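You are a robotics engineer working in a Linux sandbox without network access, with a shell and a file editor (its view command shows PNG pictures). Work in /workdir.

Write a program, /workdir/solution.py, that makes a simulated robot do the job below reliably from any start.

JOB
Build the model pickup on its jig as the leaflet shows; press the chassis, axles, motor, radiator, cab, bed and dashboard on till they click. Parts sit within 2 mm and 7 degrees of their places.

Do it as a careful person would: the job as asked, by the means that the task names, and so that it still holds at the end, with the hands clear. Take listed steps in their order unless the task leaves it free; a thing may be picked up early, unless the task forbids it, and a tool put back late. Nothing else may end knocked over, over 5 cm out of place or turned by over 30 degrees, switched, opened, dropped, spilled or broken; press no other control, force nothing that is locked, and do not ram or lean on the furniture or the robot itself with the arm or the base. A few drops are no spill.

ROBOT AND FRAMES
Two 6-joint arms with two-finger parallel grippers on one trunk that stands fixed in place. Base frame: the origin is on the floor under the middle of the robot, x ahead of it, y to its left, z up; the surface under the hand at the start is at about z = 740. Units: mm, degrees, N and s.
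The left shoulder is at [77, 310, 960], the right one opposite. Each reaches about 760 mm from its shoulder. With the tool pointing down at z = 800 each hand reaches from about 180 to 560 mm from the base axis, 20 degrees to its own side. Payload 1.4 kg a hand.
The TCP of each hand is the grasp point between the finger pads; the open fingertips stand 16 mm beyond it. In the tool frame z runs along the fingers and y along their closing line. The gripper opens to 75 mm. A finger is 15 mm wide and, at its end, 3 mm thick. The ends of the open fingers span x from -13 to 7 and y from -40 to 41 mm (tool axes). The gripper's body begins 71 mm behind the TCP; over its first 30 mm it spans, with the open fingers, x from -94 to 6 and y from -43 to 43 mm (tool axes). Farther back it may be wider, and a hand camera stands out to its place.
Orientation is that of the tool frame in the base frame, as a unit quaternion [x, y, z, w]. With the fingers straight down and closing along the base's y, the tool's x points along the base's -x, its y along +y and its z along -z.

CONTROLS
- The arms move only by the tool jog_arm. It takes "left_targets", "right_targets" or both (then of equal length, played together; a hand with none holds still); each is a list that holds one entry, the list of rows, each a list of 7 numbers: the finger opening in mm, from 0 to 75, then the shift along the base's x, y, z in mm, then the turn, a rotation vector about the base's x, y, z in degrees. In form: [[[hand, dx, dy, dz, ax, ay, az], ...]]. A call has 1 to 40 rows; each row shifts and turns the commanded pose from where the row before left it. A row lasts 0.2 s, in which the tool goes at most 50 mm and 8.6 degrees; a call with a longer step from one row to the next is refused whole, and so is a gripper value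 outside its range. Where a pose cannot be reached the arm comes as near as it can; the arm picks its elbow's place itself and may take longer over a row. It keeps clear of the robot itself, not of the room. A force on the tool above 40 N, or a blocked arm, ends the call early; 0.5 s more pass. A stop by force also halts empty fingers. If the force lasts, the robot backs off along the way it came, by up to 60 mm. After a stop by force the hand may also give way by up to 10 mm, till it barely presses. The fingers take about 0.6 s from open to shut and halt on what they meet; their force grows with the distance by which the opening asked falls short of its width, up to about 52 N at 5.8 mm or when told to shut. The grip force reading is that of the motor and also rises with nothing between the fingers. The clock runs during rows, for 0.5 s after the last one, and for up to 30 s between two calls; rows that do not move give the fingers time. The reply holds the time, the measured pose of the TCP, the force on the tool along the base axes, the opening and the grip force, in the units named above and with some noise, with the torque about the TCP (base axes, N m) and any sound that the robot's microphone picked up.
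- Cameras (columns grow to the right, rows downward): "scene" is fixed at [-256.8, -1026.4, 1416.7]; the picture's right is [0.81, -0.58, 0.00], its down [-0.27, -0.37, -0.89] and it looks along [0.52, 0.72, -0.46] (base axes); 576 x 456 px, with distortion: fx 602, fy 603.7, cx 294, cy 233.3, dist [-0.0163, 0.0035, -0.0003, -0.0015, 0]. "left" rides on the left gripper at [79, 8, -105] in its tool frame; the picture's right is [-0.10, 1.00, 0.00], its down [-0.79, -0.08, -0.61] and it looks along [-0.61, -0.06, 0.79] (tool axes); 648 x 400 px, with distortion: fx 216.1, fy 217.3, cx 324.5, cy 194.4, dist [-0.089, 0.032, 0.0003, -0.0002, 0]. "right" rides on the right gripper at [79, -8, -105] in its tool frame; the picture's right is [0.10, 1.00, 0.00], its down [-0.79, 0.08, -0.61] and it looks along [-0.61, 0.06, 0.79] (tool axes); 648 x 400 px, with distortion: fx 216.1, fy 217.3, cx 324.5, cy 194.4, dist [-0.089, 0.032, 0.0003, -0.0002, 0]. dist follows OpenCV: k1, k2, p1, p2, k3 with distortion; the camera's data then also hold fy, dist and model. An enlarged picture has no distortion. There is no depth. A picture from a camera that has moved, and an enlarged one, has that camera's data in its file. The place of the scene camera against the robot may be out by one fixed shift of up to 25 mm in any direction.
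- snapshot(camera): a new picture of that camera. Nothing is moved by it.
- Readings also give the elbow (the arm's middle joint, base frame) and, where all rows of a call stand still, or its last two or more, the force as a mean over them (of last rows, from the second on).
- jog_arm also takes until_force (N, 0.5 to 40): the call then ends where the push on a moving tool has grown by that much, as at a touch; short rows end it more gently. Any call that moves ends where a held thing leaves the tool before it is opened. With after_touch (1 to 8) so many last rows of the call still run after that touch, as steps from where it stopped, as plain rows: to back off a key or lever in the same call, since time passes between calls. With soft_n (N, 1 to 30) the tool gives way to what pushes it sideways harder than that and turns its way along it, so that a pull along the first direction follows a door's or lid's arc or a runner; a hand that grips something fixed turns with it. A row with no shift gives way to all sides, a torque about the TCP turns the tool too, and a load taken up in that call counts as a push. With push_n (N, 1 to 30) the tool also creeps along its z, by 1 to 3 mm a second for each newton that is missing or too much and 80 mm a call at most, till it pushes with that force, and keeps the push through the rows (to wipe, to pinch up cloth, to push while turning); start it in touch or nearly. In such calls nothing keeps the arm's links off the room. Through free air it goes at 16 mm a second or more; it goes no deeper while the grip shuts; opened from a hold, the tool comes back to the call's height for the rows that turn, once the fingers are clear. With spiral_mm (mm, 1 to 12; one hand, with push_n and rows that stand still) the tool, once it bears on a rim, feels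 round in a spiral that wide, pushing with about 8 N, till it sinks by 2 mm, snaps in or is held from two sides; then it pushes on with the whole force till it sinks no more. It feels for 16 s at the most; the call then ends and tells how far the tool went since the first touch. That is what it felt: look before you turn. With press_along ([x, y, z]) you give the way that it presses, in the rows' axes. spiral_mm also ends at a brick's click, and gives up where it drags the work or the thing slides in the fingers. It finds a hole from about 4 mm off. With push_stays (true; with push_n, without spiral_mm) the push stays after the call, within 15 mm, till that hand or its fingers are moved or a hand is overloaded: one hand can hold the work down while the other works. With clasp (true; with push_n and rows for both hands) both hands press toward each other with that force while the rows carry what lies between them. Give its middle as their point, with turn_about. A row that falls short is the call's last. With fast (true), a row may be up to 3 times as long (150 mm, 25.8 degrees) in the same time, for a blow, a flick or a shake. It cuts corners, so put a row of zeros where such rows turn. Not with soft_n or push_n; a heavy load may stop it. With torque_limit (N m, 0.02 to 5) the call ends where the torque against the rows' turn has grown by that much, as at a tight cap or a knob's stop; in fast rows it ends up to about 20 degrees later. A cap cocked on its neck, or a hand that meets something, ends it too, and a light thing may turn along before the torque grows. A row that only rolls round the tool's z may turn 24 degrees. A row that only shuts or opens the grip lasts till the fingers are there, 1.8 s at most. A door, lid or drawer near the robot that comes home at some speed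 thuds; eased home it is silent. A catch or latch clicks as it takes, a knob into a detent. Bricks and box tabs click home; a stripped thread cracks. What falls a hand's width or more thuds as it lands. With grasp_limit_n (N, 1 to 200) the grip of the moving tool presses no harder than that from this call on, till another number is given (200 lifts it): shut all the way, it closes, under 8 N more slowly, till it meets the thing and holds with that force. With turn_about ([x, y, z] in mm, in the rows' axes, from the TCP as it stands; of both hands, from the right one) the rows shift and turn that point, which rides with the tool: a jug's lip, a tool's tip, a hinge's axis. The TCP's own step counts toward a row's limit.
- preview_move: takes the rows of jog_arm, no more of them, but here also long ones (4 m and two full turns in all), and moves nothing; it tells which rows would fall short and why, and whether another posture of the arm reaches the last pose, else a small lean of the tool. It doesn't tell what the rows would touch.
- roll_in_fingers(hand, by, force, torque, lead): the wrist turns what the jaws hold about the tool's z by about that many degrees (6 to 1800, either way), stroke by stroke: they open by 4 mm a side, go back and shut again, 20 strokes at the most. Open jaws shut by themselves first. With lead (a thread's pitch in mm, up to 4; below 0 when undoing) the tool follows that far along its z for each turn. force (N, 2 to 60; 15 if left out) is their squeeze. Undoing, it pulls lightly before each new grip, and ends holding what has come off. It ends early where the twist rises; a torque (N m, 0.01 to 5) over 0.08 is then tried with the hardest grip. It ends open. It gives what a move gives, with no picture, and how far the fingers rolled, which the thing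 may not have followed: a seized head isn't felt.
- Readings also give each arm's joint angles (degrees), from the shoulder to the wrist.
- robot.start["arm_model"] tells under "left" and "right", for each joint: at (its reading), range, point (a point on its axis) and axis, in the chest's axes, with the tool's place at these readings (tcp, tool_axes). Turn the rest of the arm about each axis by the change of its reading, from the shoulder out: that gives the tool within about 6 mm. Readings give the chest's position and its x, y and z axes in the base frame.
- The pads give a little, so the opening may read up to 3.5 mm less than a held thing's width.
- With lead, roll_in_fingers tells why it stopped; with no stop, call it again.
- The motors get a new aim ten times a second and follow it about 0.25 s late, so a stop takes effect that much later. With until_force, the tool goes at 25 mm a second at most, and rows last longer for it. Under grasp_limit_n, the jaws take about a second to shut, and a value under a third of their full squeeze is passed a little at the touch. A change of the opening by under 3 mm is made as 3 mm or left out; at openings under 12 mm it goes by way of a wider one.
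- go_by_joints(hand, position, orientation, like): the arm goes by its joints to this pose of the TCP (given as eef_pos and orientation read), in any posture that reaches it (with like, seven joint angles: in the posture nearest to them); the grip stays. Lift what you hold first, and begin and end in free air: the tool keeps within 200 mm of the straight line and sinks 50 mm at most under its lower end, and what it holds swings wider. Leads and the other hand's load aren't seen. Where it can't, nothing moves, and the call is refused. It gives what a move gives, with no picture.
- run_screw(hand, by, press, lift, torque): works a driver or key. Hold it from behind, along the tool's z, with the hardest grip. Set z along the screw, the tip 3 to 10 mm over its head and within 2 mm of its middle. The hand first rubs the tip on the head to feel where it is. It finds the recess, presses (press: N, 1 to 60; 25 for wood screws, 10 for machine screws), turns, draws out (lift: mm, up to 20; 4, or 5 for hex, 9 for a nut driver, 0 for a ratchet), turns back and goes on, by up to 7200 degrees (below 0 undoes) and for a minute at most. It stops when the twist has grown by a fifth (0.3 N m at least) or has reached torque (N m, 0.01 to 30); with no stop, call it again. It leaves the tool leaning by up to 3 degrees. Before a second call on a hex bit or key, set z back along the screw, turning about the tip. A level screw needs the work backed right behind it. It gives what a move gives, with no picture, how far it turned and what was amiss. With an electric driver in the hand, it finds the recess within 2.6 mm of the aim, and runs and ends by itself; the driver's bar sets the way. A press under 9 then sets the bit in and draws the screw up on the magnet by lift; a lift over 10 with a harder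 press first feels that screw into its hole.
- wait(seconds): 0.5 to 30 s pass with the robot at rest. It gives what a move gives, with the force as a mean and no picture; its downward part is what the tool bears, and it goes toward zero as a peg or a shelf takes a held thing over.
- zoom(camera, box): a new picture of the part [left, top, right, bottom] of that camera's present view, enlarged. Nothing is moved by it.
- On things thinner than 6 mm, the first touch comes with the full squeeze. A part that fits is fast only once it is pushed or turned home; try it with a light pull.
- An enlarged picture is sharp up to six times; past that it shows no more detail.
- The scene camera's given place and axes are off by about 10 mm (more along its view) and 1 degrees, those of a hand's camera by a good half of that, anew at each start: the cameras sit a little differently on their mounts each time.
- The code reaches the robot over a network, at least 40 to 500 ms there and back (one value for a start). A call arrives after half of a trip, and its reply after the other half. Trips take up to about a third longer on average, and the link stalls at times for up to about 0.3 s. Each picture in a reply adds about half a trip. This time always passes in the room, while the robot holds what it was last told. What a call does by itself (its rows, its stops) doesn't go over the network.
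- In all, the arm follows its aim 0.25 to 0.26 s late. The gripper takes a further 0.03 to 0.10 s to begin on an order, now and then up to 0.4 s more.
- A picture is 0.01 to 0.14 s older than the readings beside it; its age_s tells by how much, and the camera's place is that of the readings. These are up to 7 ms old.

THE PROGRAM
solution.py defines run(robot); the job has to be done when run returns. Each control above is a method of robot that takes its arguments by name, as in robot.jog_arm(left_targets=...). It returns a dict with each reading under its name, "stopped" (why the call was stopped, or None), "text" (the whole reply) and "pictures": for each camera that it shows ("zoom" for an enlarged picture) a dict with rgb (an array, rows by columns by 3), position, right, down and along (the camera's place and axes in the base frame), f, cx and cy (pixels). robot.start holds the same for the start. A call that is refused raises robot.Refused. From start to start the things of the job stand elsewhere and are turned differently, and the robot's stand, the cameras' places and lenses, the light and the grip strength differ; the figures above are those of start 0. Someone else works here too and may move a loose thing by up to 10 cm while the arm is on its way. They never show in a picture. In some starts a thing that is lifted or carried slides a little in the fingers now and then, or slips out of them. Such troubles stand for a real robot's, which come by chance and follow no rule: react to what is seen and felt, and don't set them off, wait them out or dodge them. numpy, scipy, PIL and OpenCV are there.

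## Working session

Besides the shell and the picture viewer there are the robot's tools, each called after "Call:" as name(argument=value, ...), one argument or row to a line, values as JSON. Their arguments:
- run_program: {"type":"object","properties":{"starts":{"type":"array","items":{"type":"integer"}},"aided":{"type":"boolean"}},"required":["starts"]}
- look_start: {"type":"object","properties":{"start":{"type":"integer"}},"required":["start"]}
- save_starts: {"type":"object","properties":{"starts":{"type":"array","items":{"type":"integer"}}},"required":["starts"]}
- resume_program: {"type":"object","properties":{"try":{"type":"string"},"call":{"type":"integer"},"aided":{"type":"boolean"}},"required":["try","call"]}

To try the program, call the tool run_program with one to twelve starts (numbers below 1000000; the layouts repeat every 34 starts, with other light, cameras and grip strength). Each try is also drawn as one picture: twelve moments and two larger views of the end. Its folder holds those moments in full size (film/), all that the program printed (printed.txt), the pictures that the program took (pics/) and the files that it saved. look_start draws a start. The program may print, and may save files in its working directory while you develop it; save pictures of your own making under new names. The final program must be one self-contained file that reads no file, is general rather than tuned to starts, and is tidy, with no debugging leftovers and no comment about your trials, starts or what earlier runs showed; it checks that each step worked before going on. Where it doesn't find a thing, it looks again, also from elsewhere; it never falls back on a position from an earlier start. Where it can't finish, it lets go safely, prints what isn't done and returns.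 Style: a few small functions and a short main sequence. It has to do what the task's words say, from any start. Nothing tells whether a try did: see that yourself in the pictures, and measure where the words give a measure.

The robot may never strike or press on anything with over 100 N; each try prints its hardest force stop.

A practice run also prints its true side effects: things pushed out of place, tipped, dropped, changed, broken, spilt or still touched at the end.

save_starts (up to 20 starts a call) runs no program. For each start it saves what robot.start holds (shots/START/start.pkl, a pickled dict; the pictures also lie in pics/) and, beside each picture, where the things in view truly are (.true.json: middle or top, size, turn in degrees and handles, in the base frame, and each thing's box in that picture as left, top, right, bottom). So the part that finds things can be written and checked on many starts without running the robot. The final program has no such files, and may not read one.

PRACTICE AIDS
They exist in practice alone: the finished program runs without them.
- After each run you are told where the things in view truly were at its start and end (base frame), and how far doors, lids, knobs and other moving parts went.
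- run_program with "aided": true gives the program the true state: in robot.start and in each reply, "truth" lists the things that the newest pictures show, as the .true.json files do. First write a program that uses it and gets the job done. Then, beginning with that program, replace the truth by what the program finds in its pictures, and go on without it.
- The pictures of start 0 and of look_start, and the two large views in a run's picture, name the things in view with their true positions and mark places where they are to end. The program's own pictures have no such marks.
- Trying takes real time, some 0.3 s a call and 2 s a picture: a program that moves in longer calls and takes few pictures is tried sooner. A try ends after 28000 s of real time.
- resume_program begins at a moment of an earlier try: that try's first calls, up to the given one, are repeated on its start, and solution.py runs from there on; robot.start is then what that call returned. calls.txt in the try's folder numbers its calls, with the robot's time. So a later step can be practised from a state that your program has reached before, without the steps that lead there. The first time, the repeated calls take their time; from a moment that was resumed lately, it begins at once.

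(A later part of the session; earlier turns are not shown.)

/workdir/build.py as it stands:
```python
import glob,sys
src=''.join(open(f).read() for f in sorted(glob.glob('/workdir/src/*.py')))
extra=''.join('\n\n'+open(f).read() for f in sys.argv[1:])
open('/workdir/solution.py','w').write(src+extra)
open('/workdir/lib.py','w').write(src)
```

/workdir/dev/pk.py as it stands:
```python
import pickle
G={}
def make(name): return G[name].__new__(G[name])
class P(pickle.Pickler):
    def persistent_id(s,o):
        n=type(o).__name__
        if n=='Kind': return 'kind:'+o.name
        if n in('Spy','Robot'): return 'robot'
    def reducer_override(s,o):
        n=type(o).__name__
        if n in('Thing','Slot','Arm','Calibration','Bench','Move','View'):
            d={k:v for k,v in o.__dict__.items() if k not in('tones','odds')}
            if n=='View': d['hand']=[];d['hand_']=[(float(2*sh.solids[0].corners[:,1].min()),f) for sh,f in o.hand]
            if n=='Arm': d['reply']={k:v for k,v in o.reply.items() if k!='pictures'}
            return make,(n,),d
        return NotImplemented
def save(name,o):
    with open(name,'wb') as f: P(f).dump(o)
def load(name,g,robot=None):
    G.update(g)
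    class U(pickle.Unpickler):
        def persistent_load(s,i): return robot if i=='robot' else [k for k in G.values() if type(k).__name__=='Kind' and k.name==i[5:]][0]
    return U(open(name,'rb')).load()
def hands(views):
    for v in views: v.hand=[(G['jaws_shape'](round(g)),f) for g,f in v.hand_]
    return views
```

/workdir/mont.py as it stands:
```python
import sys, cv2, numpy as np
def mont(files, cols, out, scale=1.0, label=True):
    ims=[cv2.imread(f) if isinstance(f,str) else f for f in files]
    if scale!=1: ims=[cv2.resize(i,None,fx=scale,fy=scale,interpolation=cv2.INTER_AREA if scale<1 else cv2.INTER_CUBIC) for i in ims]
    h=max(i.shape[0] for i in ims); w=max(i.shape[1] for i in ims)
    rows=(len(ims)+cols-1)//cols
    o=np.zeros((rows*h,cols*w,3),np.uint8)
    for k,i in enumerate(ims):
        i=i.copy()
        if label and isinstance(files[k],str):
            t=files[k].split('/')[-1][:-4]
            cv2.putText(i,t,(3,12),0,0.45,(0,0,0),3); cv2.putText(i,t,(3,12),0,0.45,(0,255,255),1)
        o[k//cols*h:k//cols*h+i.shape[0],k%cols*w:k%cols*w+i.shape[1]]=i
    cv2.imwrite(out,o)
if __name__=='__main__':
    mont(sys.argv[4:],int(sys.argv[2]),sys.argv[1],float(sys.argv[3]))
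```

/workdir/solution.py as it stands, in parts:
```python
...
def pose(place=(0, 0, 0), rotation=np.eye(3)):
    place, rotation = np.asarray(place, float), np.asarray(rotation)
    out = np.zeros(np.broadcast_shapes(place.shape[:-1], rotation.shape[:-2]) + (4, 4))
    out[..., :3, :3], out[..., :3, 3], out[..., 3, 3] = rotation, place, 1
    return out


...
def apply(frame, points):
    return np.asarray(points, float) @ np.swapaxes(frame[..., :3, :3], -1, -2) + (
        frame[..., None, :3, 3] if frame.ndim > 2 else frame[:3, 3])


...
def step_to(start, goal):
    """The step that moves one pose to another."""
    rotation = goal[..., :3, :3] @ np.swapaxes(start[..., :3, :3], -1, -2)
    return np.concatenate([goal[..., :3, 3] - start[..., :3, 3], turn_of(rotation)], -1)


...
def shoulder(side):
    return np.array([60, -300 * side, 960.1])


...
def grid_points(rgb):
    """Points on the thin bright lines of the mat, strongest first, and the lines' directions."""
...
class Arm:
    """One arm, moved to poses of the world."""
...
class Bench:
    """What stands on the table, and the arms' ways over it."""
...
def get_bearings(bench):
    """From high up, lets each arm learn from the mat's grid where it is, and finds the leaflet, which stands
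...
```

```bash
cd /workdir && ls runs/052_start20/pics | head -30; cat src/02_views.py; python mont.py /tmp/m.png 4 0.6 $(ls runs/052_start20/pics/*.png | sed -n 1,16p)
```

```text
000_left.json
000_left.png
000_right.json
000_right.png
000_scene.json
000_scene.png
007_right.json
007_right.png
010_right.json
010_right.png
012_right.json
012_right.png
015_right.json
015_right.png
017_right.json
017_right.png
021_left.json
021_left.png
023_left.json
023_left.png
026_left.json
026_left.png
028_left.json
028_left.png
032_left.json
032_left.png
034_left.json
034_left.png
036_left.json
036_left.png


# ---------------------------------------------------------------- pictures and the mat's grid

MAT_DEPTH, MAT_HALF_WIDTH, MAT_THICKNESS, MAT_HEIGHT, GRID, TABLE_RIM = 540, 360, 6, 746, 20, 28


class View:
    """A picture with its lens and the camera's pose in the world."""

    def __init__(self, picture, camera):
        self.rgb, self.camera = picture["rgb"], camera
        self.focal = np.array([picture["f"], picture.get("fy", picture["f"])])
        self.centre = np.array([picture["cx"], picture["cy"]])
        self.dist = np.array(picture.get("dist", np.zeros(5)), float)
        self.size = np.array(self.rgb.shape[1::-1])
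        self.sure, self.hand, self.mat = False, [], None

    @property
    def lens(self):
        return np.array([[self.focal[0], 0, self.centre[0]], [0, self.focal[1], self.centre[1]], [0, 0, 1]])

    def straightened(self):
        """The view without the lens's distortion, with a mask of what the hand leaves to be seen."""
        view = View({"rgb": cv2.undistort(self.rgb, self.lens, self.dist), "f": self.focal[0], "fy": self.focal[1],
                     "cx": self.centre[0], "cy": self.centre[1]}, self.camera)
        view.mat, view.shown = self.mat, np.ones(self.rgb.shape[:2], np.uint8)
        for shape, frame in self.hand:
            for solid in shape.solids:
                corners = apply(frame, solid.corners)
                if (apply(inv(self.camera), corners)[:, 2] > 5).all():
                    cv2.fillConvexPoly(view.shown, cv2.convexHull(view.pixels(corners).astype(np.int32)), 0)
        return view

    def pixels(self, points):
        """Where world points lie in the picture."""
        local = (points - self.camera[:3, 3]) @ self.camera[:3, :3]
        flat = local[..., :2] / np.maximum(local[..., 2:], 1e-3)
        if self.dist.any():
            k1, k2, p1, p2, k3 = self.dist
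            x, y = flat[..., 0], flat[..., 1]
            r = np.minimum(x * x + y * y, 6)
            flat = flat * (1 + r * (k1 + r * (k2 + r * k3)))[..., None] + np.stack(
                [2 * p1 * x * y + p2 * (r + 2 * x * x), p1 * (r + 2 * y * y) + 2 * p2 * x * y], -1)
        return flat * self.focal + self.centre

    def rays(self, pixels):
        """Directions of pixels in the camera's axes."""
        flat = cv2.undistortPointsIter(np.array(pixels, float).reshape(-1, 1, 2), self.lens, self.dist, None, None,
                                       (cv2.TERM_CRITERIA_COUNT, 12, 0))[:, 0]
        return np.c_[flat, np.ones(len(flat))]

    def inside(self, pixels, border=1):
        return ((pixels >= border) & (pixels <= self.size - 1 - border)).all(-1)


def sample(image, pixels):
    """The image's values at pixels given as an array of rows by columns by 2."""
    return cv2.remap(image, pixels.astype(np.float32), None, cv2.INTER_LINEAR, borderMode=cv2.BORDER_REPLICATE)


def is_purple(rgb):
    red, green, blue = np.moveaxis(cv2.GaussianBlur(rgb.astype(np.float32), (0, 0), 1.0) + 4, -1, 0)
    return (blue > 1.2 * green) & (red > 0.93 * green) & (blue > 1.03 * red)


def mat_colour(rgb, otherwise):
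    """The logarithm of the mat's colour in a picture, if enough of it shows."""
    purple = rgb[is_purple(rgb)]
    return np.median(np.log(purple.astype(np.float32) + 4), 0) if len(purple) > 5000 else otherwise


def grid_points(rgb):
    """Points on the thin bright lines of the mat, strongest first, and the lines' directions."""
    grey = np.log(cv2.GaussianBlur(rgb.astype(np.float32) @ np.float32([0.35, 0.5, 0.15]), (0, 0), 1.1) + 10)
    gx, gy = cv2.Sobel(grey, -1, 1, 0, ksize=1) / 2, cv2.Sobel(grey, -1, 0, 1, ksize=1) / 2
    xx, yy = cv2.Sobel(grey, -1, 2, 0, ksize=1), cv2.Sobel(grey, -1, 0, 2, ksize=1)
    xy = cv2.Sobel(gx, -1, 0, 1, ksize=1) / 2
    ridge = np.maximum(np.hypot((xx - yy) / 2, xy) - (xx + yy) / 2, 0)
    on_mat = cv2.erode(is_purple(rgb).astype(np.uint8), np.ones((5, 5), np.uint8)) > 0
    y, x = np.nonzero(on_mat & (ridge > 0.004))
    angle = np.arctan2(*(cv2.GaussianBlur(-m * ridge, (0, 0), 1.5)[y, x] for m in (2 * xy, xx - yy))) / 2
    across = np.c_[np.cos(angle), np.sin(angle)]
    offset = across * ((gx[y, x] * across[:, 0] + gy[y, x] * across[:, 1]) / ridge[y, x])[:, None]
    keep = np.flatnonzero(abs(offset).max(1, initial=0) < 0.55)
    keep = keep[np.argsort(-ridge[y, x][keep])[:4000]]
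    return (np.c_[x, y] + offset)[keep], across[keep, ::-1] * [-1, 1]


def on_mat_plane(camera, rays):
    ways = rays @ camera[:3, :3].T
    depth = -camera[2, 3] / np.minimum(ways[:, 2], -1e-3)
    return camera[:3, 3] + ways * depth[:, None], ways, depth


def lines_of_patch(points, axis, middle):
    """For a small patch of roughly placed grid points: the line of each, and whether it lies on it."""
    warps = np.outer(np.exp(1j * np.radians(np.arange(-8, 9, 2))), np.arange(0.86, 1.15, 0.035)).ravel()
    warped = ((points[:, :2] - middle[:2]) @ [1, 1j])[:, None] * warps
    cells = np.zeros(len(points))
    for k, values in enumerate((warped.real, warped.imag)):
        values = values[axis == k] / GRID
        phases = np.exp(2j * np.pi * values).mean(0)
        best = abs(phases).argmax()
        cells[axis == k] = values[:, best] - np.angle(phases[best]) / (2 * np.pi) + np.round(middle[k] / GRID)
    return np.round(cells) * GRID, abs(cells - np.round(cells)) < 0.15


def grow_grid_fit(view, rays, axis, lines, used, doubt):
    """Fits the camera's pose to a patch of the grid, then to ever more of it."""
    camera, rows = view.camera, np.arange(len(rays))
    prior = 30 * np.diag(1 / np.r_[30, 30, doubt[0], [doubt[1]] * 3] ** 2)
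    width, spread = 2.0, None
    for round_ in range(14):
        points, ways, depth = on_mat_plane(camera, rays)
        slope = np.eye(3)[axis]
        slope[:, 2] = -ways[rows, axis] / ways[:, 2]
        jacobian = np.c_[slope, np.radians(np.cross(points - camera[:3, 3], slope))]
        noise = 0.5 * depth / view.focal[0] * norm(slope, axis=1)
        if round_ > 1:
            lines = np.round(points[rows, axis] / GRID) * GRID
            unsure = 6 * np.sqrt(((jacobian @ spread) * jacobian).sum(1))
            used, width = unsure < 3, np.hypot(unsure, 1.5 * noise)
        error = points[rows, axis] - lines
        weight = used / (noise * (1 + (error / width) ** 2)) ** 2
        spread = np.linalg.inv(jacobian.T @ (jacobian * weight[:, None]) + prior)
        camera = moved(camera, -spread @ (jacobian.T @ (weight * error) + prior @ step_to(view.camera, camera)))
    return np.mean(abs(error) < np.minimum(2 * noise + 0.3, 2)), camera, 9 * spread


def camera_from_grid(view, doubt):
    """The camera's pose (up to whole cells) and its covariance, or None if too little grid shows."""
    pixels, along = grid_points(view.rgb)
    if len(pixels) < 200:
        return None
    rays = view.rays(pixels)
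    points, ways, depth = on_mat_plane(view.camera, rays)
    run = abs(on_mat_plane(view.camera, view.rays(pixels + along))[0] - points)[:, :2]
    keep = (run.min(1) < 0.4 * run.max(1)) & (depth < 600) & (unit(ways)[:, 2] < -0.3)
    rays, points, axis = rays[keep], points[keep], run[keep].argmin(1)
    if len(rays) < 150:
        return None
    near = norm(points - view.camera[:3, 3], axis=1) ** -3
    best = (0.0, None, None)
    for middle in points[np.random.default_rng(0).choice(len(points), 8, p=near / near.sum())]:
        patch = norm(points - middle, axis=1) < 50
        if np.bincount(axis[patch], minlength=2).min() >= 30 and best[0] < 0.8:
            lines, used = np.zeros(len(rays)), patch.copy()
            lines[patch], used[patch] = lines_of_patch(points[patch], axis[patch], middle)
            best = max(best, grow_grid_fit(view, rays, axis, lines, used, doubt), key=lambda fit: fit[0])
    if best[0] < 0.6:
        return None
    camera = best[1]
    camera[:2, 3] -= np.round((camera[:2, 3] - view.camera[:2, 3]) / GRID) * GRID
    return camera, best[2]


def cells_off(view):
    """By how many mm (whole cells) the mat's outline lies off its place in this view, or None. Wood's colour
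    speaks only against the mat's near half, as the far one is hidden by what stands on it."""
    reach = 14
    xs = np.arange(-reach * GRID, MAT_DEPTH + reach * GRID, GRID) + GRID / 2
    ys = np.arange(-MAT_HALF_WIDTH - reach * GRID, MAT_HALF_WIDTH + reach * GRID, GRID) + GRID / 2
    pixels = view.pixels(np.stack(np.meshgrid(xs, ys, 0.0, indexing="ij"), -1)[:, :, 0])
    red, green, blue = np.moveaxis(sample(view.rgb, pixels).astype(float), -1, 0)
    purple = sample(is_purple(view.rgb).astype(np.float32), pixels) > 0.5
    wood = (red > 1.15 * blue) & (green > 1.05 * blue) & (red > 60)
    whole, near = np.ones((2, MAT_DEPTH // GRID, 2 * MAT_HALF_WIDTH // GRID), np.float32)
    near[len(near) // 2:] = 0
    score = sum(cv2.matchTemplate(np.float32(votes * view.inside(pixels)), outline, cv2.TM_CCORR)
                for votes, outline in ((purple, whole), (-1 * wood, near)))
    second, first = np.sort(score.ravel())[-2:]
    return (np.array(np.unravel_index(score.argmax(), score.shape)) - reach) * GRID if first - second > 2.5 else None
```

View /tmp/m.png

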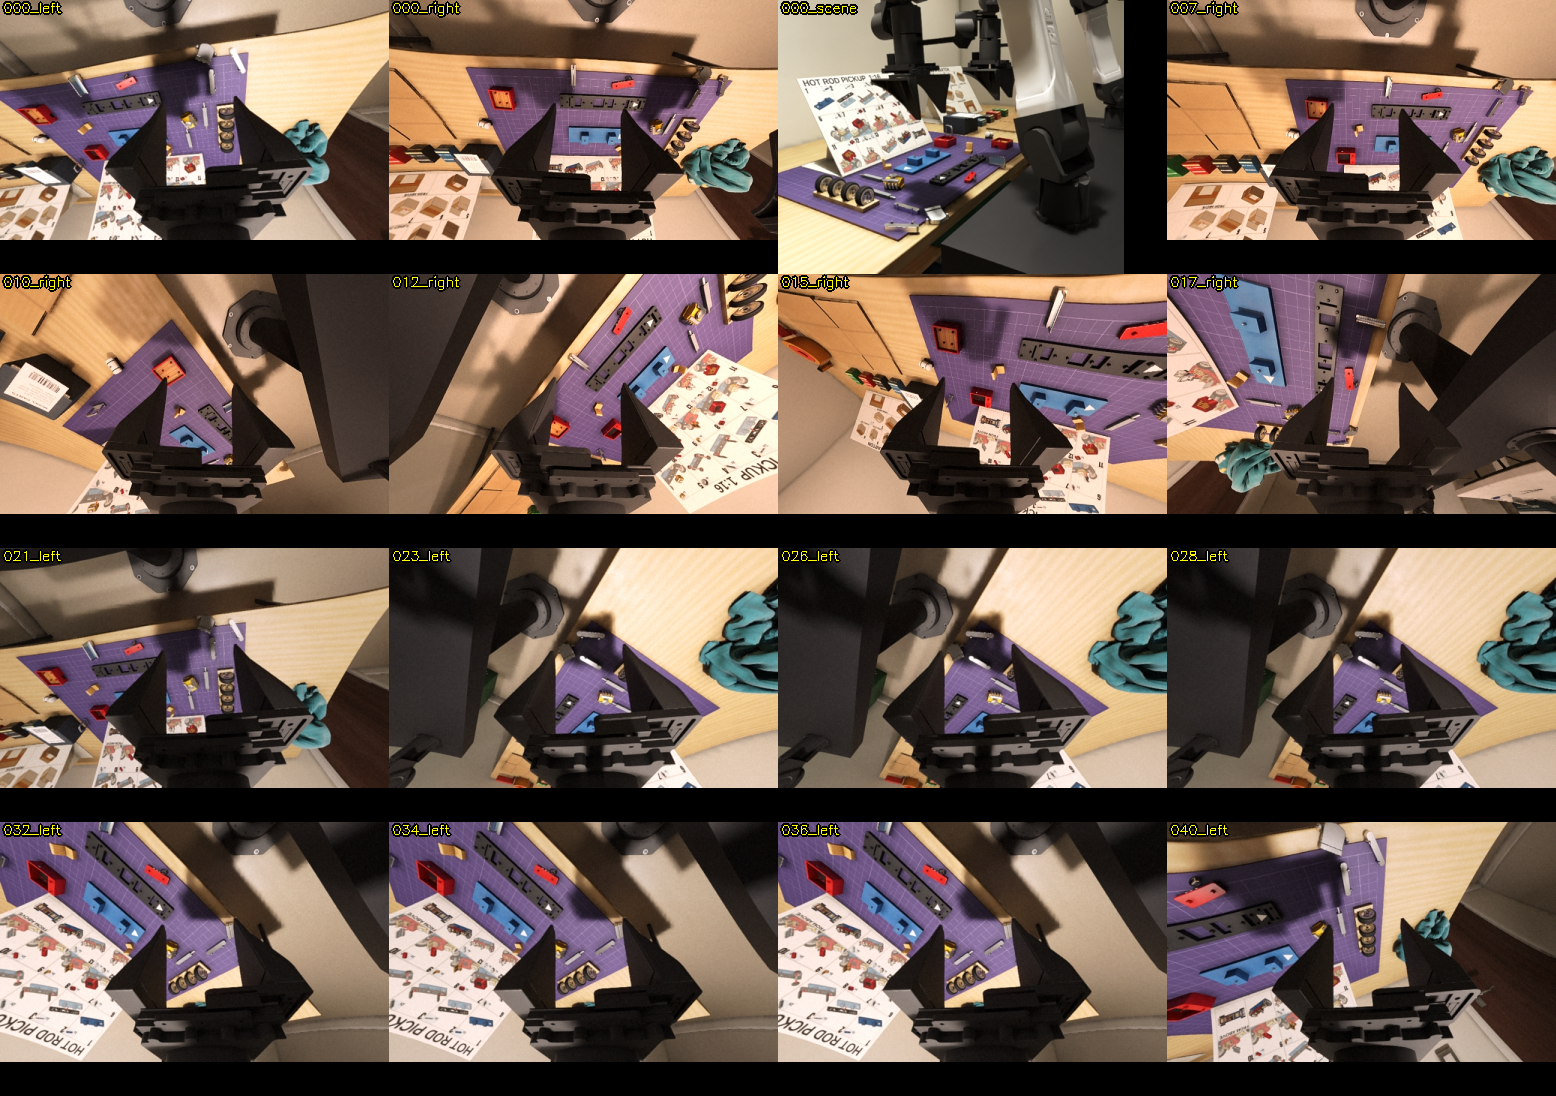

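```bash
cd /workdir && cat src/05_arm.py; sed -n 1,60p runs/052_start20/calls.txt | cut -c1-80 | tr '\n' ';' | cut -c1-1500
```

```text
# ---------------------------------------------------------------- the arms

CAMERA_MOUNT = {1: pose((79.1, -7.9, -104.6), turn((-30.57, -27.72, 81.05))),
                -1: pose((79.1, 7.9, -104.6), turn((-28.45, -31.36, 91.71)))}
OPEN = 75
STIFFNESS, FLEX = 1000 * np.array([80, 80, 80, 10, 10, 10]), 0.22


class Mishap(Exception):
    """Something did not go as planned."""


def turning(axes, levers):
    """The steps, as columns, of points at the ends of levers that turn by a degree about axes."""
    return np.swapaxes(np.concatenate([np.radians(np.cross(axes, levers)), axes + 0 * levers], -1), -1, -2)


class Calibration:
    """Maps an arm's readings to true poses in the world, learnt from the camera's sights of the grid.

    Its values: the shoulder's pose (6), the joints' zeros (6), their give under gravity (6), their
    backlash (6) and the camera's seat on its mount (6). The joints make up for the shift that their
    zeros give the TCP in the home posture.
    """
    USUAL = np.r_[np.zeros(12), 0, 0.05, 0, 0.45, 0.4, 0, -0.13, 0, 0, 0, -0.04, 0, np.zeros(6)]
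    DOUBT = np.r_[200, 200, 6, 1, 1, 1, 1, 1, 1, 3, 2, 2, 1e-3, 0.06, 0.06, 0.2, 0.5, 1e-3,
                  0.03, 0.01, 0.01, 0.01, 0.02, 0.02, 5, 5, 5, 0.6, 0.6, 0.6]
    SCATTER = np.diag([0.4, 0.4, 0.25, 0.06, 0.06, 0.07]) ** 2
    HOME = np.array([0, 6, 100, 74, 90, 0])

    def __init__(self, side):
        self.side, self.values, self.sights = side, self.USUAL.copy(), []
        self.spread, home = np.diag(self.DOUBT ** 2), links(side, self.HOME)
        self.making_up = -self.jacobian(home, home[-1][:3, 3]) * np.c_[[1, 1, 1, 0, 0, 0]]
        self.update_frames()

    def update_frames(self):
        self.base = moved(pose(shoulder(self.side) - (260, 0, MAT_HEIGHT)), self.values[:6]) @ pose(-shoulder(self.side))
        self.zeros, self.backlash = self.values[6:12], self.values[18:24]
        self.shift, self.mount = self.making_up[:3] @ self.zeros, moved(CAMERA_MOUNT[self.side], self.values[24:])

    def jacobian(self, frames, point):
        """The step of a point of the hand for a degree of each joint."""
        axes = np.stack([frame[..., :3, k] * (self.side if k != 1 else 1) for frame, k in zip(frames, (2, 1, 1, 1, 0, 2))], -2)
        return turning(axes, point[..., None, :] - np.stack([frame[..., :3, 3] for frame in frames[:6]], -2))

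    def effects(self, q, slack):
        """How the zeros, the give and the backlash turn the joints away from their readings."""
        frames, loads = links(self.side, np.maximum(q, (-np.inf, -np.inf, 25, -np.inf, -np.inf, -np.inf))), 0
        for link, middle, weight in ((1, (0, 0, 132), 12), (2, (-50, 0, 130), 10), (3, (0, 0, 50), 4), (5, (0, 0, 70), 10)):
            rise = self.jacobian(frames, (frames[link] @ (*middle, 1))[..., :3])[..., 2, :]
            loads = loads - np.degrees(rise) * weight / 1000 * (np.arange(6) <= link)
        zeros = np.eye(6) + np.linalg.solve(self.jacobian(frames, frames[-1][..., :3, 3]) + 1e-6 * np.eye(6), self.making_up)
        return np.concatenate([zeros, np.eye(6) * loads[..., None], np.eye(6) * (slack + 0 * q)[..., None]], -1)

    def tool(self, q, slack):
        return self.base @ links(self.side, q + self.effects(q, slack) @ self.values[6:24])[-1]

    def linear(self, q, effects):
        """Camera poses for the readings, and how they change with the values."""
        frames = [self.base @ frame for frame in links(self.side, q + effects @ self.values[6:24])]
        camera = frames[-1] @ self.mount
        base, seat = np.tile(np.eye(6), (2, len(q), 1, 1))
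        base[:, :, 3:] = turning(np.eye(3), camera[:, None, :3, 3] - apply(self.base, shoulder(self.side)))
        seat[:, :3, :3] = seat[:, 3:, 3:] = frames[-1][:, :3, :3]
        return camera, np.concatenate([base, self.jacobian(frames, camera[:, :3, 3]) @ effects, seat], 2)

    def doubt(self, q, slack):
        """Covariance of the camera's pose as told by a reading."""
        jacobian = self.linear(q[None], self.effects(q, slack)[None])[1][0]
        return jacobian @ self.spread @ jacobian.T + self.SCATTER

    def learn(self, q, slack, camera, spread):
        self.sights.append((q, self.effects(q, slack), camera, np.linalg.inv(spread + self.SCATTER)))
        q, effects, seen, weight = map(np.array, zip(*self.sights))
        for _ in range(3 if len(q) < 20 else 1):
            told, jacobian = self.linear(q, effects)
            error = step_to(told, seen)[..., None]
            surprise = (np.swapaxes(error, 1, 2) @ weight @ error) if len(q) > 8 else 0
            weighted = np.swapaxes(jacobian, 1, 2) @ (weight / np.sqrt(1 + surprise / 20))
            self.spread = np.linalg.inv((weighted @ jacobian).sum(0) + np.diag(self.DOUBT ** -2))
            self.values += self.spread @ ((weighted @ error).sum(0)[:, 0] - (self.values - self.USUAL) / self.DOUBT ** 2)
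            self.update_frames()


class Arm:
    """One arm, moved to poses of the world."""

    def __init__(self, robot, name):
        self.robot, self.name, self.side = robot, name, 1 if name == "right" else -1
        self.q, self.slack, self.clicks, self.mat = None, np.zeros(6), 0, np.log([90, 80, 120], dtype=np.float32)
        self.forget()
        self.note(robot.start)
        self.camera_as_told = apply(inv(self.reading), robot.start["pictures"][name]["position"])
        self.aim, self.adrift, self.opening = self.reading, True, OPEN
        self.load, self.load_in_view, self.load_gap = None, None, 0

    def forget(self):
        """Begins its calibration anew."""
        self.calibration, self.last_sight = Calibration(self.side), (np.zeros(6), np.zeros(6))

    def call(self, control, **arguments):
        """Works a control of the robot and takes note of what it heard and read."""
        reply = getattr(self.robot, control)(**arguments)
        self.clicks += sum(line.startswith("heard") and "snap" in line for line in reply["text"].splitlines())
        if self.name + "_eef_pos" in reply:
            self.note(reply)
        return reply

    def note(self, reply):
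        self.reading = pose(reply[self.name + "_eef_pos"], Rotation.from_quat(reply[self.name + "_orientation"]).as_matrix())
        q = joints_for(self.side, self.reading)
        if self.q is not None:
            self.slack = np.clip(self.slack + (q - self.q) / 0.14, -1, 1)
        self.q, self.gap, self.reply = q, reply[self.name + "_finger_gap"], reply
        self.force = np.array(reply.get(self.name + "_mean force", reply[self.name + "_ft_force"]))

    def remainder(self, q):
        """What the calibration left unexplained in the last sight; it holds only near that posture."""
        seen_at, step = self.last_sight
        return step * np.exp(-norm(q - seen_at) ** 2 / 25 ** 2)

    @property
    def tool(self):
        return moved(self.calibration.tool(self.q, self.slack), self.remainder(self.q))

    @property
    def held(self):
        """The load's pose in the tool's frame. It is kept in the camera's, in which it was seen."""
        return self.calibration.mount @ self.load_in_view

    def hold(self, load, held):
        self.load, self.load_in_view, self.load_gap = load, inv(self.calibration.mount) @ held, self.gap

    def release(self):
        """Gives up the load where it is."""
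        self.load.pose, self.load = self.tool @ self.held, None

    def rough_joints(self, tools):
        return joints_for(self.side, moved(inv(self.calibration.base) @ tools, -self.calibration.shift)) - self.calibration.zeros

    def joints(self, tools):
        """The joint readings at which the tool has these poses, backlash left aside."""
        q = rough = self.rough_joints(tools)
        for _ in range(3):
            q = q + (rough - self.rough_joints(self.calibration.tool(q, 0))).clip(-4, 4)
        return q

    def exact_joints(self, tool):
        q = self.joints(moved(tool, -self.remainder(self.rough_joints(tool))))
        way = q - (self.q + self.calibration.backlash * self.slack)
        return q - self.calibration.backlash * np.where(abs(way) > 0.03, np.sign(way), self.slack)

    def margin(self, tools):
        """How far the joints, as read and as they truly stand, are from their stops in these poses."""
        read, true = self.rough_joints(tools), joints_for(self.side, inv(self.calibration.base) @ tools)
        return np.min([joint_margin(read), joint_margin(true), read[..., 2] - STRETCHED - norm(self.calibration.shift)], 0)

    def shapes(self):
        """The hand and its load, each with its pose in the tool's frame."""
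        return [(hand_shape(round(max(self.gap, self.opening))), pose())] + ([(self.load.kind.shape, self.held)] if self.load else [])

    def raised(self, q, height, share):
        """The posture with the hand and its load at least at a height, and a share of the way to where it has most play."""
        tool = self.calibration.tool(q, 0)
        way = (apply(self.calibration.base, (330, -230 * self.side, 900)) - tool[:3, 3]) * (1, 1, 0)
        lowest = min(apply(tool @ held, shape.outline)[:, 2].min() for shape, held in self.shapes())
        step = share * way + Z * max(0, height - lowest)
        return self.joints(moved(tool, step)) if step.any() else q

    def play(self, aims):
        """Runs through commanded poses of the base frame; tells whether the arm kept up with them."""
        for first in range(0, len(aims), 40):
            path = np.array([self.aim, *aims[first:first + 40]])
            rows = np.c_[np.full(len(path) - 1, self.opening), step_to(path[:-1], path[1:])]
            reply = self.call("jog_arm", **{self.name + "_targets": [rows.round(4).tolist()]})
            stopped = reply["stopped"] or "short" in reply["text"]
            self.aim, self.adrift = (self.reading, True) if stopped else (path[-1], self.adrift)
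            if self.load and self.gap < max(self.load_gap - 5, self.load_gap / 2):
                name = self.load.kind.name
                self.release()
                raise Mishap(f"the {name} slipped out of the fingers")
            if stopped:
                return False
        return True

    def anchor(self):
        """After a stop the commanded pose is known only roughly; this sets it anew. Needs free air."""
        if self.adrift:
            try:
                reply = self.call("go_by_joints", hand=self.name, position=self.aim[:3, 3].tolist(), like=self.reply[self.name + "_joint angles"],
                                  orientation=Rotation.from_matrix(self.aim[:3, :3]).as_quat().tolist())
            except self.robot.Refused:
                return
            self.adrift = bool(reply["stopped"])

    def through(self, postures, rest=1, stride=40):
        """Moves by the joints through the postures, in rows of at most the stride."""
        aims, start = [], joints_for(self.side, self.aim)
        for goal in postures:
            count = 1
            while True:
                path = links(self.side, np.linspace(start, goal, count + 1))[-1]
                steps = step_to(path[:-1], path[1:])
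                need = max(norm(steps[:, :3], axis=1).max() / stride, norm(steps[:, 3:], axis=1).max() / 8.3)
                if need <= 1:
                    break
                count = max(count + 1, int(count * need))
            aims, start = aims + list(path[1:]), goal
        return self.play(aims + aims[-1:] * rest)

    def straight(self, goal, stride=15, rest=1):
        """Moves in a straight line to a pose. The aim stays as far ahead as it is, unless the hand is held up."""
        start = self.tool
        step = step_to(start, goal)
        count = int(norm(step[:3]) / 30) + 1
        between = [self.joints(moved(start, step * k / count)) for k in range(1, count)]
        self.through(np.array([*between, self.exact_joints(goal)]) + self.lead * (not self.held_up), rest, stride)

    @property
    def lead(self):
        """How far the joints' aim is ahead of them, which is what their friction takes."""
        return joints_for(self.side, self.aim) - self.q

    @property
    def held_up(self):
        """Whether the hand lags farther behind its aim than friction makes it."""
        return norm(step_to(self.aim, self.reading)[:3]) > 16

    def creep(self, goal, way, across, along):
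        """Goes on against the way to a pose nearby; while it misses by more than so much across and along
        the way, it backs up and comes again, unless something holds it up. Tells whether it got near."""
        run_up = self.joints(moved(goal, 10 * way)) - self.joints(goal)
        for gain, shares in ((1, (0.2, 0)), *[(0.6, (1, 0.6, 0.3, 0))] * 6):
            aim = joints_for(self.side, self.aim) + gain * (self.exact_joints(goal) - self.q)
            self.through([aim + share * run_up for share in shares], stride=6)
            miss = step_to(self.tool, goal)[:3]
            held_up = miss @ way < -3 and step_to(self.aim, self.reading)[:3] @ way > 10
            if held_up or norm(np.cross(miss, way)) < across and abs(miss @ way) < along:
                break
        return norm(miss) < 4

    def pushing(self, q, force, point):
        """The aim at which the soft joints, held up in a posture, push with a force at a point."""
        frames = [self.calibration.base @ frame for frame in links(self.side, q)]
        torque = np.degrees(force @ self.calibration.jacobian(frames, point - self.calibration.base[:3, :3] @ self.calibration.shift)[:3])
        return q + np.degrees(torque / STIFFNESS)

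    def grip(self, opening):
        self.opening = opening
        self.play([self.aim])

    def look(self):
        """A wide picture. The grid in it corrects the camera's pose and teaches the calibration."""
        for _ in range(3):
            picture = self.call("snapshot", camera=self.name)["pictures"][self.name]
            if norm(apply(self.reading, self.camera_as_told) - picture["position"]) < 0.9:
                break
            self.call("wait", seconds=0.5)
        view = View(picture, self.tool @ self.calibration.mount)
        doubt = np.sqrt(np.diag(self.calibration.doubt(self.q, self.slack)))
        fit = camera_from_grid(view, (2 * doubt[2], 2 * doubt[3:].max()))
        view.hand = [(jaws_shape(round(self.gap)), self.tool)]
        view.mat = self.mat = mat_colour(view.rgb, self.mat)
        if fit is None:
            return view
        told, view.camera = view.camera, fit[0]
        shift = cells_off(view) if doubt[:2].max() > 3.5 else np.zeros(2)
        view.camera = told if shift is None else moved(view.camera, -np.r_[shift, 0])
        if shift is None or (abs(step_to(told, view.camera)) > 6 * np.hypot(doubt, np.sqrt(np.diag(fit[1])))).any():
            view.camera = told
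            return view
        self.calibration.learn(self.q, self.slack, view.camera, fit[1])
        tool = self.calibration.tool(self.q, self.slack)
        told, scatter = tool @ self.calibration.mount, 4 * Calibration.SCATTER
        view.camera = moved(told, scatter @ np.linalg.solve(scatter + fit[1], step_to(told, view.camera)))
        self.last_sight = self.q, step_to(tool, view.camera @ inv(self.calibration.mount))
        view.sure, view.hand = True, [(jaws_shape(round(self.gap)), self.tool)]
        return view

    def enlarge(self, view, pixels):
        """An enlarged picture that holds some pixels of the wide view that was just taken."""
        pixels = np.clip(pixels, 0, view.size)
        low, high = pixels.min(0), pixels.max(0)
        half = view.size / 2 * np.clip(((high - low) / view.size).max(), 1 / 6, 1)
        middle = np.clip((low + high) / 2, half, view.size - half)
        box = np.r_[middle - half, middle + half].round().astype(int).tolist()
        close = View(self.call("zoom", camera=self.name, box=box)["pictures"]["zoom"], view.camera)
        close.sure, close.hand, close.mat = view.sure, view.hand, view.mat
        return close
1 3.0 s jog_arm;2 3.8 s go_by_joints;3 6.2 s jog_arm;4 6.9 s go_by_joints;5 9.1 s jog_arm;6 9.2 s snapshot;7 11.4 s jog_arm;8 11.5 s snapshot;9 15.0 s jog_arm;10 15.0 s snapshot;11 17.5 s jog_arm;12 17.6 s snapshot;13 21.0 s jog_arm;14 21.1 s snapshot;15 24.5 s jog_arm;16 26.7 s jog_arm;17 26.8 s snapshot;18 29.1 s jog_arm;19 29.1 s snapshot;20 30.2 s wait;21 30.3 s snapshot;22 31.4 s wait;23 31.5 s snapshot;24 32.6 s wait;25 36.1 s jog_arm;26 36.1 s snapshot;27 37.3 s wait;28 37.3 s snapshot;29 38.5 s wait;30 38.5 s snapshot;31 39.6 s wait;32 42.1 s jog_arm;33 42.1 s snapshot;34 45.6 s jog_arm;35 45.7 s snapshot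;36 46.8 s wait;37 46.9 s snapshot;38 48.0 s wait;39 48.0 s snapshot;40 49.2 s wait;41 52.6 s jog_arm;42 54.8 s jog_arm;43 54.9 s snapshot;44 57.1 s jog_arm;45 57.2 s snapshot;46 60.6 s jog_arm;47 60.7 s snapshot;48 63.1 s jog_arm;49 63.2 s snapshot;50 66.7 s jog_arm;51 66.8 s snapshot;52 70.2 s jog_arm;53 72.4 s jog_arm;54 72.5 s snapshot;55 74.8 s jog_arm;56 74.8 s snapshot;57 78.3 s jog_arm;58 78.4 s snapshot;59 79.5 s wait;60 79.6 s snapshot;
```

```bash
cd /workdir && cat > dev/bear.py <<'E'
import sys
sys.path.insert(0,'/workdir/dev')
import pk
np.set_printoptions(precision=1,suppress=True,linewidth=250)
def LOG(*a):
    with open('log.txt','a') as f: print(*a,file=f)
_cfg,_co,_look=camera_from_grid,cells_off,Arm.look
INFO={};ALL=[]
def camera_from_grid(view,doubt):
    r=_cfg(view,doubt);INFO['fit']=None if r is None else (step_to(view.camera,r[0]),np.sqrt(np.diag(r[1])).round(2));INFO['n']=len(grid_points(view.rgb)[0]);INFO['doubt']=np.round(doubt,1);INFO['told']=view.camera;return r
def cells_off(view):
    r=_co(view);INFO['cells']=r;return r
def look(a):
    INFO.clear();v=_look(a);p=a.reply;ALL.append((a.name,a.q,a.slack,v,dict(INFO)));INFO.pop('told')
    LOG(a.name,'sure' if v.sure else 'NO',INFO,'base',apply(a.calibration.base,shoulder(a.side))-shoulder(a.side));return v
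Arm.look=look
def run(robot):
    b=Bench([Arm(robot,'right'),Arm(robot,'left')])
    try: get_bearings(b);print('ok',b.things[0].pose[:3,3])
    except Mishap as e: print(e)
    pk.save('all.pkl',ALL)
E
python build.py dev/bear.py && python -m py_compile solution.py
```

```text
(no output)
```

Call:
run_program(
  starts=[20],
)

```text
start 20: the program ran to its end; ended at 185 s after 144 calls; force stops 0; side effects: none; picture: runs/053_start20/film.png
truly, at the start (base frame, mm): chrome truck bumper middle [354.0, 292.0, 754.0], turned 118.0 degrees; whitewall wheel middle [484.0, 261.0, 773.0], turned -90.0 degrees; whitewall wheel middle [530.0, 261.0, 773.0], turned -90.0 degrees; chrome truck bumper middle [396.0, 230.0, 754.0], turned -90.0 degrees; whitewall wheel middle [576.0, 261.0, 773.0], turned -90.0 degrees; whitewall wheel middle [622.0, 261.0, 773.0], turned -90.0 degrees; tan bucket seat middle [485.0, -198.0, 763.0], turned -75.0 degrees; tan bucket seat middle [621.0, 52.0, 763.0], turned 49.0 degrees; chrome windshield middle [348.0, -125.0, 761.0], turned -90.0 degrees; chrome roll bar middle [674.0, -366.0, 769.0], turned 72.0 degrees; white fuel tank middle [512.0, -411.0, 758.0], turned -7.0 degrees; black chassis middle [423.0, -40.0, 754.0], turned -90.0 degrees; gray axle middle [593.0, 135.0, 751.0], turned -90.0 degrees; gray axle middle [502.0, 200.0, 751.0], turned -91.0 degrees; yellow truck motor middle [502.0, 150.0, 765.0], turned -159.0 degrees; chrome radiator shell middle [326.0, 219.0, 750.0], turned 157.0 degrees
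truly, at the end (base frame, mm): chrome truck bumper middle [354.0, 292.0, 754.0], turned 118.0 degrees; whitewall wheel middle [484.0, 261.0, 773.0], turned -90.0 degrees; whitewall wheel middle [530.0, 261.0, 773.0], turned -90.0 degrees; chrome truck bumper middle [396.0, 230.0, 754.0], turned -90.0 degrees; whitewall wheel middle [576.0, 261.0, 773.0], turned -90.0 degrees; whitewall wheel middle [622.0, 261.0, 773.0], turned -90.0 degrees; tan bucket seat middle [485.0, -198.0, 763.0], turned -75.0 degrees; tan bucket seat middle [621.0, 52.0, 763.0], turned 49.0 degrees; chrome windshield middle [348.0, -125.0, 761.0], turned -90.0 degrees; chrome roll bar middle [674.0, -366.0, 769.0], turned 72.0 degrees; white fuel tank middle [512.0, -411.0, 758.0], turned -7.0 degrees; black chassis middle [423.0, -40.0, 754.0], turned -90.0 degrees; gray axle middle [593.0, 135.0, 751.0], turned -90.0 degrees; gray axle middle [502.0, 200.0, 751.0], turned -91.0 degrees; yellow truck motor middle [502.0, 150.0, 765.0], turned -159.0 degrees; chrome radiator shell middle [326.0, 219.0, 750.0], turned 157.0 degrees
the mat and the leaflet are not to be seen
```

```bash
cd /workdir && sed 's/array//g' runs/053_start20/log.txt | cut -c1-220 | head -24
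```

```text
right NO {'fit': None, 'n': 0, 'doubt': ([20. ,  6.9])} base [-260.    0. -746.]
right NO {'fit': None, 'n': 0, 'doubt': ([20. ,  7.1])} base [-260.    0. -746.]
right NO {'fit': None, 'n': 7, 'doubt': ([20.8,  6.8])} base [-260.    0. -746.]
right NO {'fit': None, 'n': 8, 'doubt': ([19.7,  6.9])} base [-260.    0. -746.]
right NO {'fit': None, 'n': 0, 'doubt': ([22. ,  6.1])} base [-260.    0. -746.]
left sure {'fit': (([-9.7,  4. ,  4.2, -1.1,  2.1, -3. ]), ([0.5, 0.4, 0.6, 0.1, 0.1, 0. ])), 'n': 4000, 'doubt': ([20. ,  6.9]), 'cells': ([ 60, -40])} base [-332.    38.4 -745.2]
left sure {'fit': (([-6.2, -1.8,  0.9, -0. ,  0. ,  0.2]), ([1.4, 1.2, 1.1, 0.2, 0.2, 0.1])), 'n': 1870, 'doubt': ([4. , 1.3]), 'cells': ([0, 0])} base [-336.5   41.2 -744.9]
left sure {'fit': (([ 1.4,  1.1, -0.6, -0. , -0.1, -0.2]), ([0.4, 0.4, 0.3, 0.1, 0.1, 0. ])), 'n': 4000, 'doubt': ([4.3, 0.7])} base [-336.2   42.4 -745.2]
left sure {'fit': (([ 0.2, -0.6,  1.9,  0.3,  0.3,  0.3]), ([0.3, 0.3, 0.2, 0. , 0.1, 0. ])), 'n': 4000, 'doubt': ([2.5, 0.6])} base [-338.6   39.5 -747.4]
left sure {'fit': (([-0.2,  0.5,  0.9,  0.4,  0.1, -0.1]), ([0.3, 0.2, 0.2, 0.1, 0.1, 0. ])), 'n': 4000, 'doubt': ([1.7, 0.7])} base [-337.7   39.8 -748.3]
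right NO {'fit': None, 'n': 2, 'doubt': ([20.4,  7. ])} base [-260.    0. -746.]
right NO {'fit': None, 'n': 0, 'doubt': ([20.9,  7.1])} base [-260.    0. -746.]
right NO {'fit': None, 'n': 20, 'doubt': ([20.6,  7. ])} base [-260.    0. -746.]
right NO {'fit': None, 'n': 17, 'doubt': ([20.1,  7. ])} base [-260.    0. -746.]
right NO {'fit': None, 'n': 0, 'doubt': ([22.9,  6.4])} base [-260.    0. -746.]
left sure {'fit': (([-9.6,  3.5,  4.6, -1.5,  1.9, -3. ]), ([0.5, 0.4, 0.5, 0.1, 0.1, 0. ])), 'n': 4000, 'doubt': ([20.4,  7. ]), 'cells': ([ 60, -40])} base [-332.3   38.7 -744.9]
left sure {'fit': (([-7. , -1.8, -0.2,  0. , -0.1,  0.1]), ([1.4, 1.4, 1.4, 0.2, 0.2, 0.1])), 'n': 1394, 'doubt': ([3.9, 1.3]), 'cells': ([0, 0])} base [-337.    41.5 -744.7]
left sure {'fit': (([ 0.6,  0.3, -1.4,  0.3, -0. , -0.1]), ([0.4, 0.4, 0.3, 0.1, 0.1, 0. ])), 'n': 4000, 'doubt': ([4.2, 0.7])} base [-336.7   41.3 -745.1]
left sure {'fit': (([ 0. , -0.9,  1.7,  0.2,  0.1,  0.4]), ([0.3, 0.3, 0.2, 0.1, 0.1, 0. ])), 'n': 4000, 'doubt': ([2.5, 0.6])} base [-338.5   38.8 -748. ]
left sure {'fit': (([-1.4,  0.5,  0.4,  0.9,  0.1,  0.1]), ([0.3, 0.2, 0.2, 0.1, 0.1, 0. ])), 'n': 4000, 'doubt': ([1.7, 0.7])} base [-337.    40.2 -749.9]
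right NO {'fit': None, 'n': 0, 'doubt': ([19.8,  6.7])} base [-260.    0. -746.]
right NO {'fit': None, 'n': 1, 'doubt': ([19.6,  7. ])} base [-260.    0. -746.]
right NO {'fit': None, 'n': 4, 'doubt': ([21.9,  6.5])} base [-260.    0. -746.]
right NO {'fit': None, 'n': 1, 'doubt': ([19.8,  6.6])} base [-260.    0. -746.]
```

Call:
save_starts(
  starts=[340,341,342,343,344,345,346,347,348,349,350,351,352,353,354,355,356,357,358,359],
)

```text
shots/340: start.pkl, pics/000_scene.true.json, pics/000_right.true.json, pics/000_left.true.json
shots/341: start.pkl, pics/000_scene.true.json, pics/000_right.true.json, pics/000_left.true.json
shots/342: start.pkl, pics/000_scene.true.json, pics/000_right.true.json, pics/000_left.true.json
shots/343: start.pkl, pics/000_scene.true.json, pics/000_right.true.json, pics/000_left.true.json
shots/344: start.pkl, pics/000_scene.true.json, pics/000_right.true.json, pics/000_left.true.json
shots/345: start.pkl, pics/000_scene.true.json, pics/000_right.true.json, pics/000_left.true.json
shots/346: start.pkl, pics/000_scene.true.json, pics/000_right.true.json, pics/000_left.true.json
shots/347: start.pkl, pics/000_scene.true.json, pics/000_right.true.json, pics/000_left.true.json
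shots/348: start.pkl, pics/000_scene.true.json, pics/000_right.true.json, pics/000_left.true.json
shots/349: start.pkl, pics/000_scene.true.json, pics/000_right.true.json, pics/000_left.true.json
shots/350: start.pkl, pics/000_scene.true.json, pics/000_right.true.json, pics/000_left.true.json
shots/351: start.pkl, pics/000_scene.true.json, pics/000_right.true.json, pics/000_left.true.json
shots/352: start.pkl, pics/000_scene.true.json, pics/000_right.true.json, pics/000_left.true.json
shots/353: start.pkl, pics/000_scene.true.json, pics/000_right.true.json, pics/000_left.true.json
shots/354: start.pkl, pics/000_scene.true.json, pics/000_right.true.json, pics/000_left.true.json
shots/355: start.pkl, pics/000_scene.true.json, pics/000_right.true.json, pics/000_left.true.json
shots/356: start.pkl, pics/000_scene.true.json, pics/000_right.true.json, pics/000_left.true.json
shots/357: start.pkl, pics/000_scene.true.json, pics/000_right.true.json, pics/000_left.true.json
shots/358: start.pkl, pics/000_scene.true.json, pics/000_right.true.json, pics/000_left.true.json
shots/359: start.pkl, pics/000_scene.true.json, pics/000_right.true.json, pics/000_left.true.json
```

Call:
save_starts(
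  starts=[374,375,376,377,378,379,380,381,382,383,384,385,386,387,388,389,390,391,392,393],
)

```text
shots/374: start.pkl, pics/000_scene.true.json, pics/000_right.true.json, pics/000_left.true.json
shots/375: start.pkl, pics/000_scene.true.json, pics/000_right.true.json, pics/000_left.true.json
shots/376: start.pkl, pics/000_scene.true.json, pics/000_right.true.json, pics/000_left.true.json
shots/377: start.pkl, pics/000_scene.true.json, pics/000_right.true.json, pics/000_left.true.json
shots/378: start.pkl, pics/000_scene.true.json, pics/000_right.true.json, pics/000_left.true.json
shots/379: start.pkl, pics/000_scene.true.json, pics/000_right.true.json, pics/000_left.true.json
shots/380: start.pkl, pics/000_scene.true.json, pics/000_right.true.json, pics/000_left.true.json
shots/381: start.pkl, pics/000_scene.true.json, pics/000_right.true.json, pics/000_left.true.json
shots/382: start.pkl, pics/000_scene.true.json, pics/000_right.true.json, pics/000_left.true.json
shots/383: start.pkl, pics/000_scene.true.json, pics/000_right.true.json, pics/000_left.true.json
shots/384: start.pkl, pics/000_scene.true.json, pics/000_right.true.json, pics/000_left.true.json
shots/385: start.pkl, pics/000_scene.true.json, pics/000_right.true.json, pics/000_left.true.json
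shots/386: start.pkl, pics/000_scene.true.json, pics/000_right.true.json, pics/000_left.true.json
shots/387: start.pkl, pics/000_scene.true.json, pics/000_right.true.json, pics/000_left.true.json
shots/388: start.pkl, pics/000_scene.true.json, pics/000_right.true.json, pics/000_left.true.json
shots/389: start.pkl, pics/000_scene.true.json, pics/000_right.true.json, pics/000_left.true.json
shots/390: start.pkl, pics/000_scene.true.json, pics/000_right.true.json, pics/000_left.true.json
shots/391: start.pkl, pics/000_scene.true.json, pics/000_right.true.json, pics/000_left.true.json
shots/392: start.pkl, pics/000_scene.true.json, pics/000_right.true.json, pics/000_left.true.json
shots/393: start.pkl, pics/000_scene.true.json, pics/000_right.true.json, pics/000_left.true.json
```

Call:
save_starts(
  starts=[360,361,362,363,364,365,394,395,396,397,398,399,428,429,430,431,432,433,462,463],
)

```text
shots/360: start.pkl, pics/000_scene.true.json, pics/000_right.true.json, pics/000_left.true.json
shots/361: start.pkl, pics/000_scene.true.json, pics/000_right.true.json, pics/000_left.true.json
shots/362: start.pkl, pics/000_scene.true.json, pics/000_right.true.json, pics/000_left.true.json
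shots/363: start.pkl, pics/000_scene.true.json, pics/000_right.true.json, pics/000_left.true.json
shots/364: start.pkl, pics/000_scene.true.json, pics/000_right.true.json, pics/000_left.true.json
shots/365: start.pkl, pics/000_scene.true.json, pics/000_right.true.json, pics/000_left.true.json
shots/394: start.pkl, pics/000_scene.true.json, pics/000_right.true.json, pics/000_left.true.json
shots/395: start.pkl, pics/000_scene.true.json, pics/000_right.true.json, pics/000_left.true.json
shots/396: start.pkl, pics/000_scene.true.json, pics/000_right.true.json, pics/000_left.true.json
shots/397: start.pkl, pics/000_scene.true.json, pics/000_right.true.json, pics/000_left.true.json
shots/398: start.pkl, pics/000_scene.true.json, pics/000_right.true.json, pics/000_left.true.json
shots/399: start.pkl, pics/000_scene.true.json, pics/000_right.true.json, pics/000_left.true.json
shots/428: start.pkl, pics/000_scene.true.json, pics/000_right.true.json, pics/000_left.true.json
shots/429: start.pkl, pics/000_scene.true.json, pics/000_right.true.json, pics/000_left.true.json
shots/430: start.pkl, pics/000_scene.true.json, pics/000_right.true.json, pics/000_left.true.json
shots/431: start.pkl, pics/000_scene.true.json, pics/000_right.true.json, pics/000_left.true.json
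shots/432: start.pkl, pics/000_scene.true.json, pics/000_right.true.json, pics/000_left.true.json
shots/433: start.pkl, pics/000_scene.true.json, pics/000_right.true.json, pics/000_left.true.json
shots/462: start.pkl, pics/000_scene.true.json, pics/000_right.true.json, pics/000_left.true.json
shots/463: start.pkl, pics/000_scene.true.json, pics/000_right.true.json, pics/000_left.true.json
```

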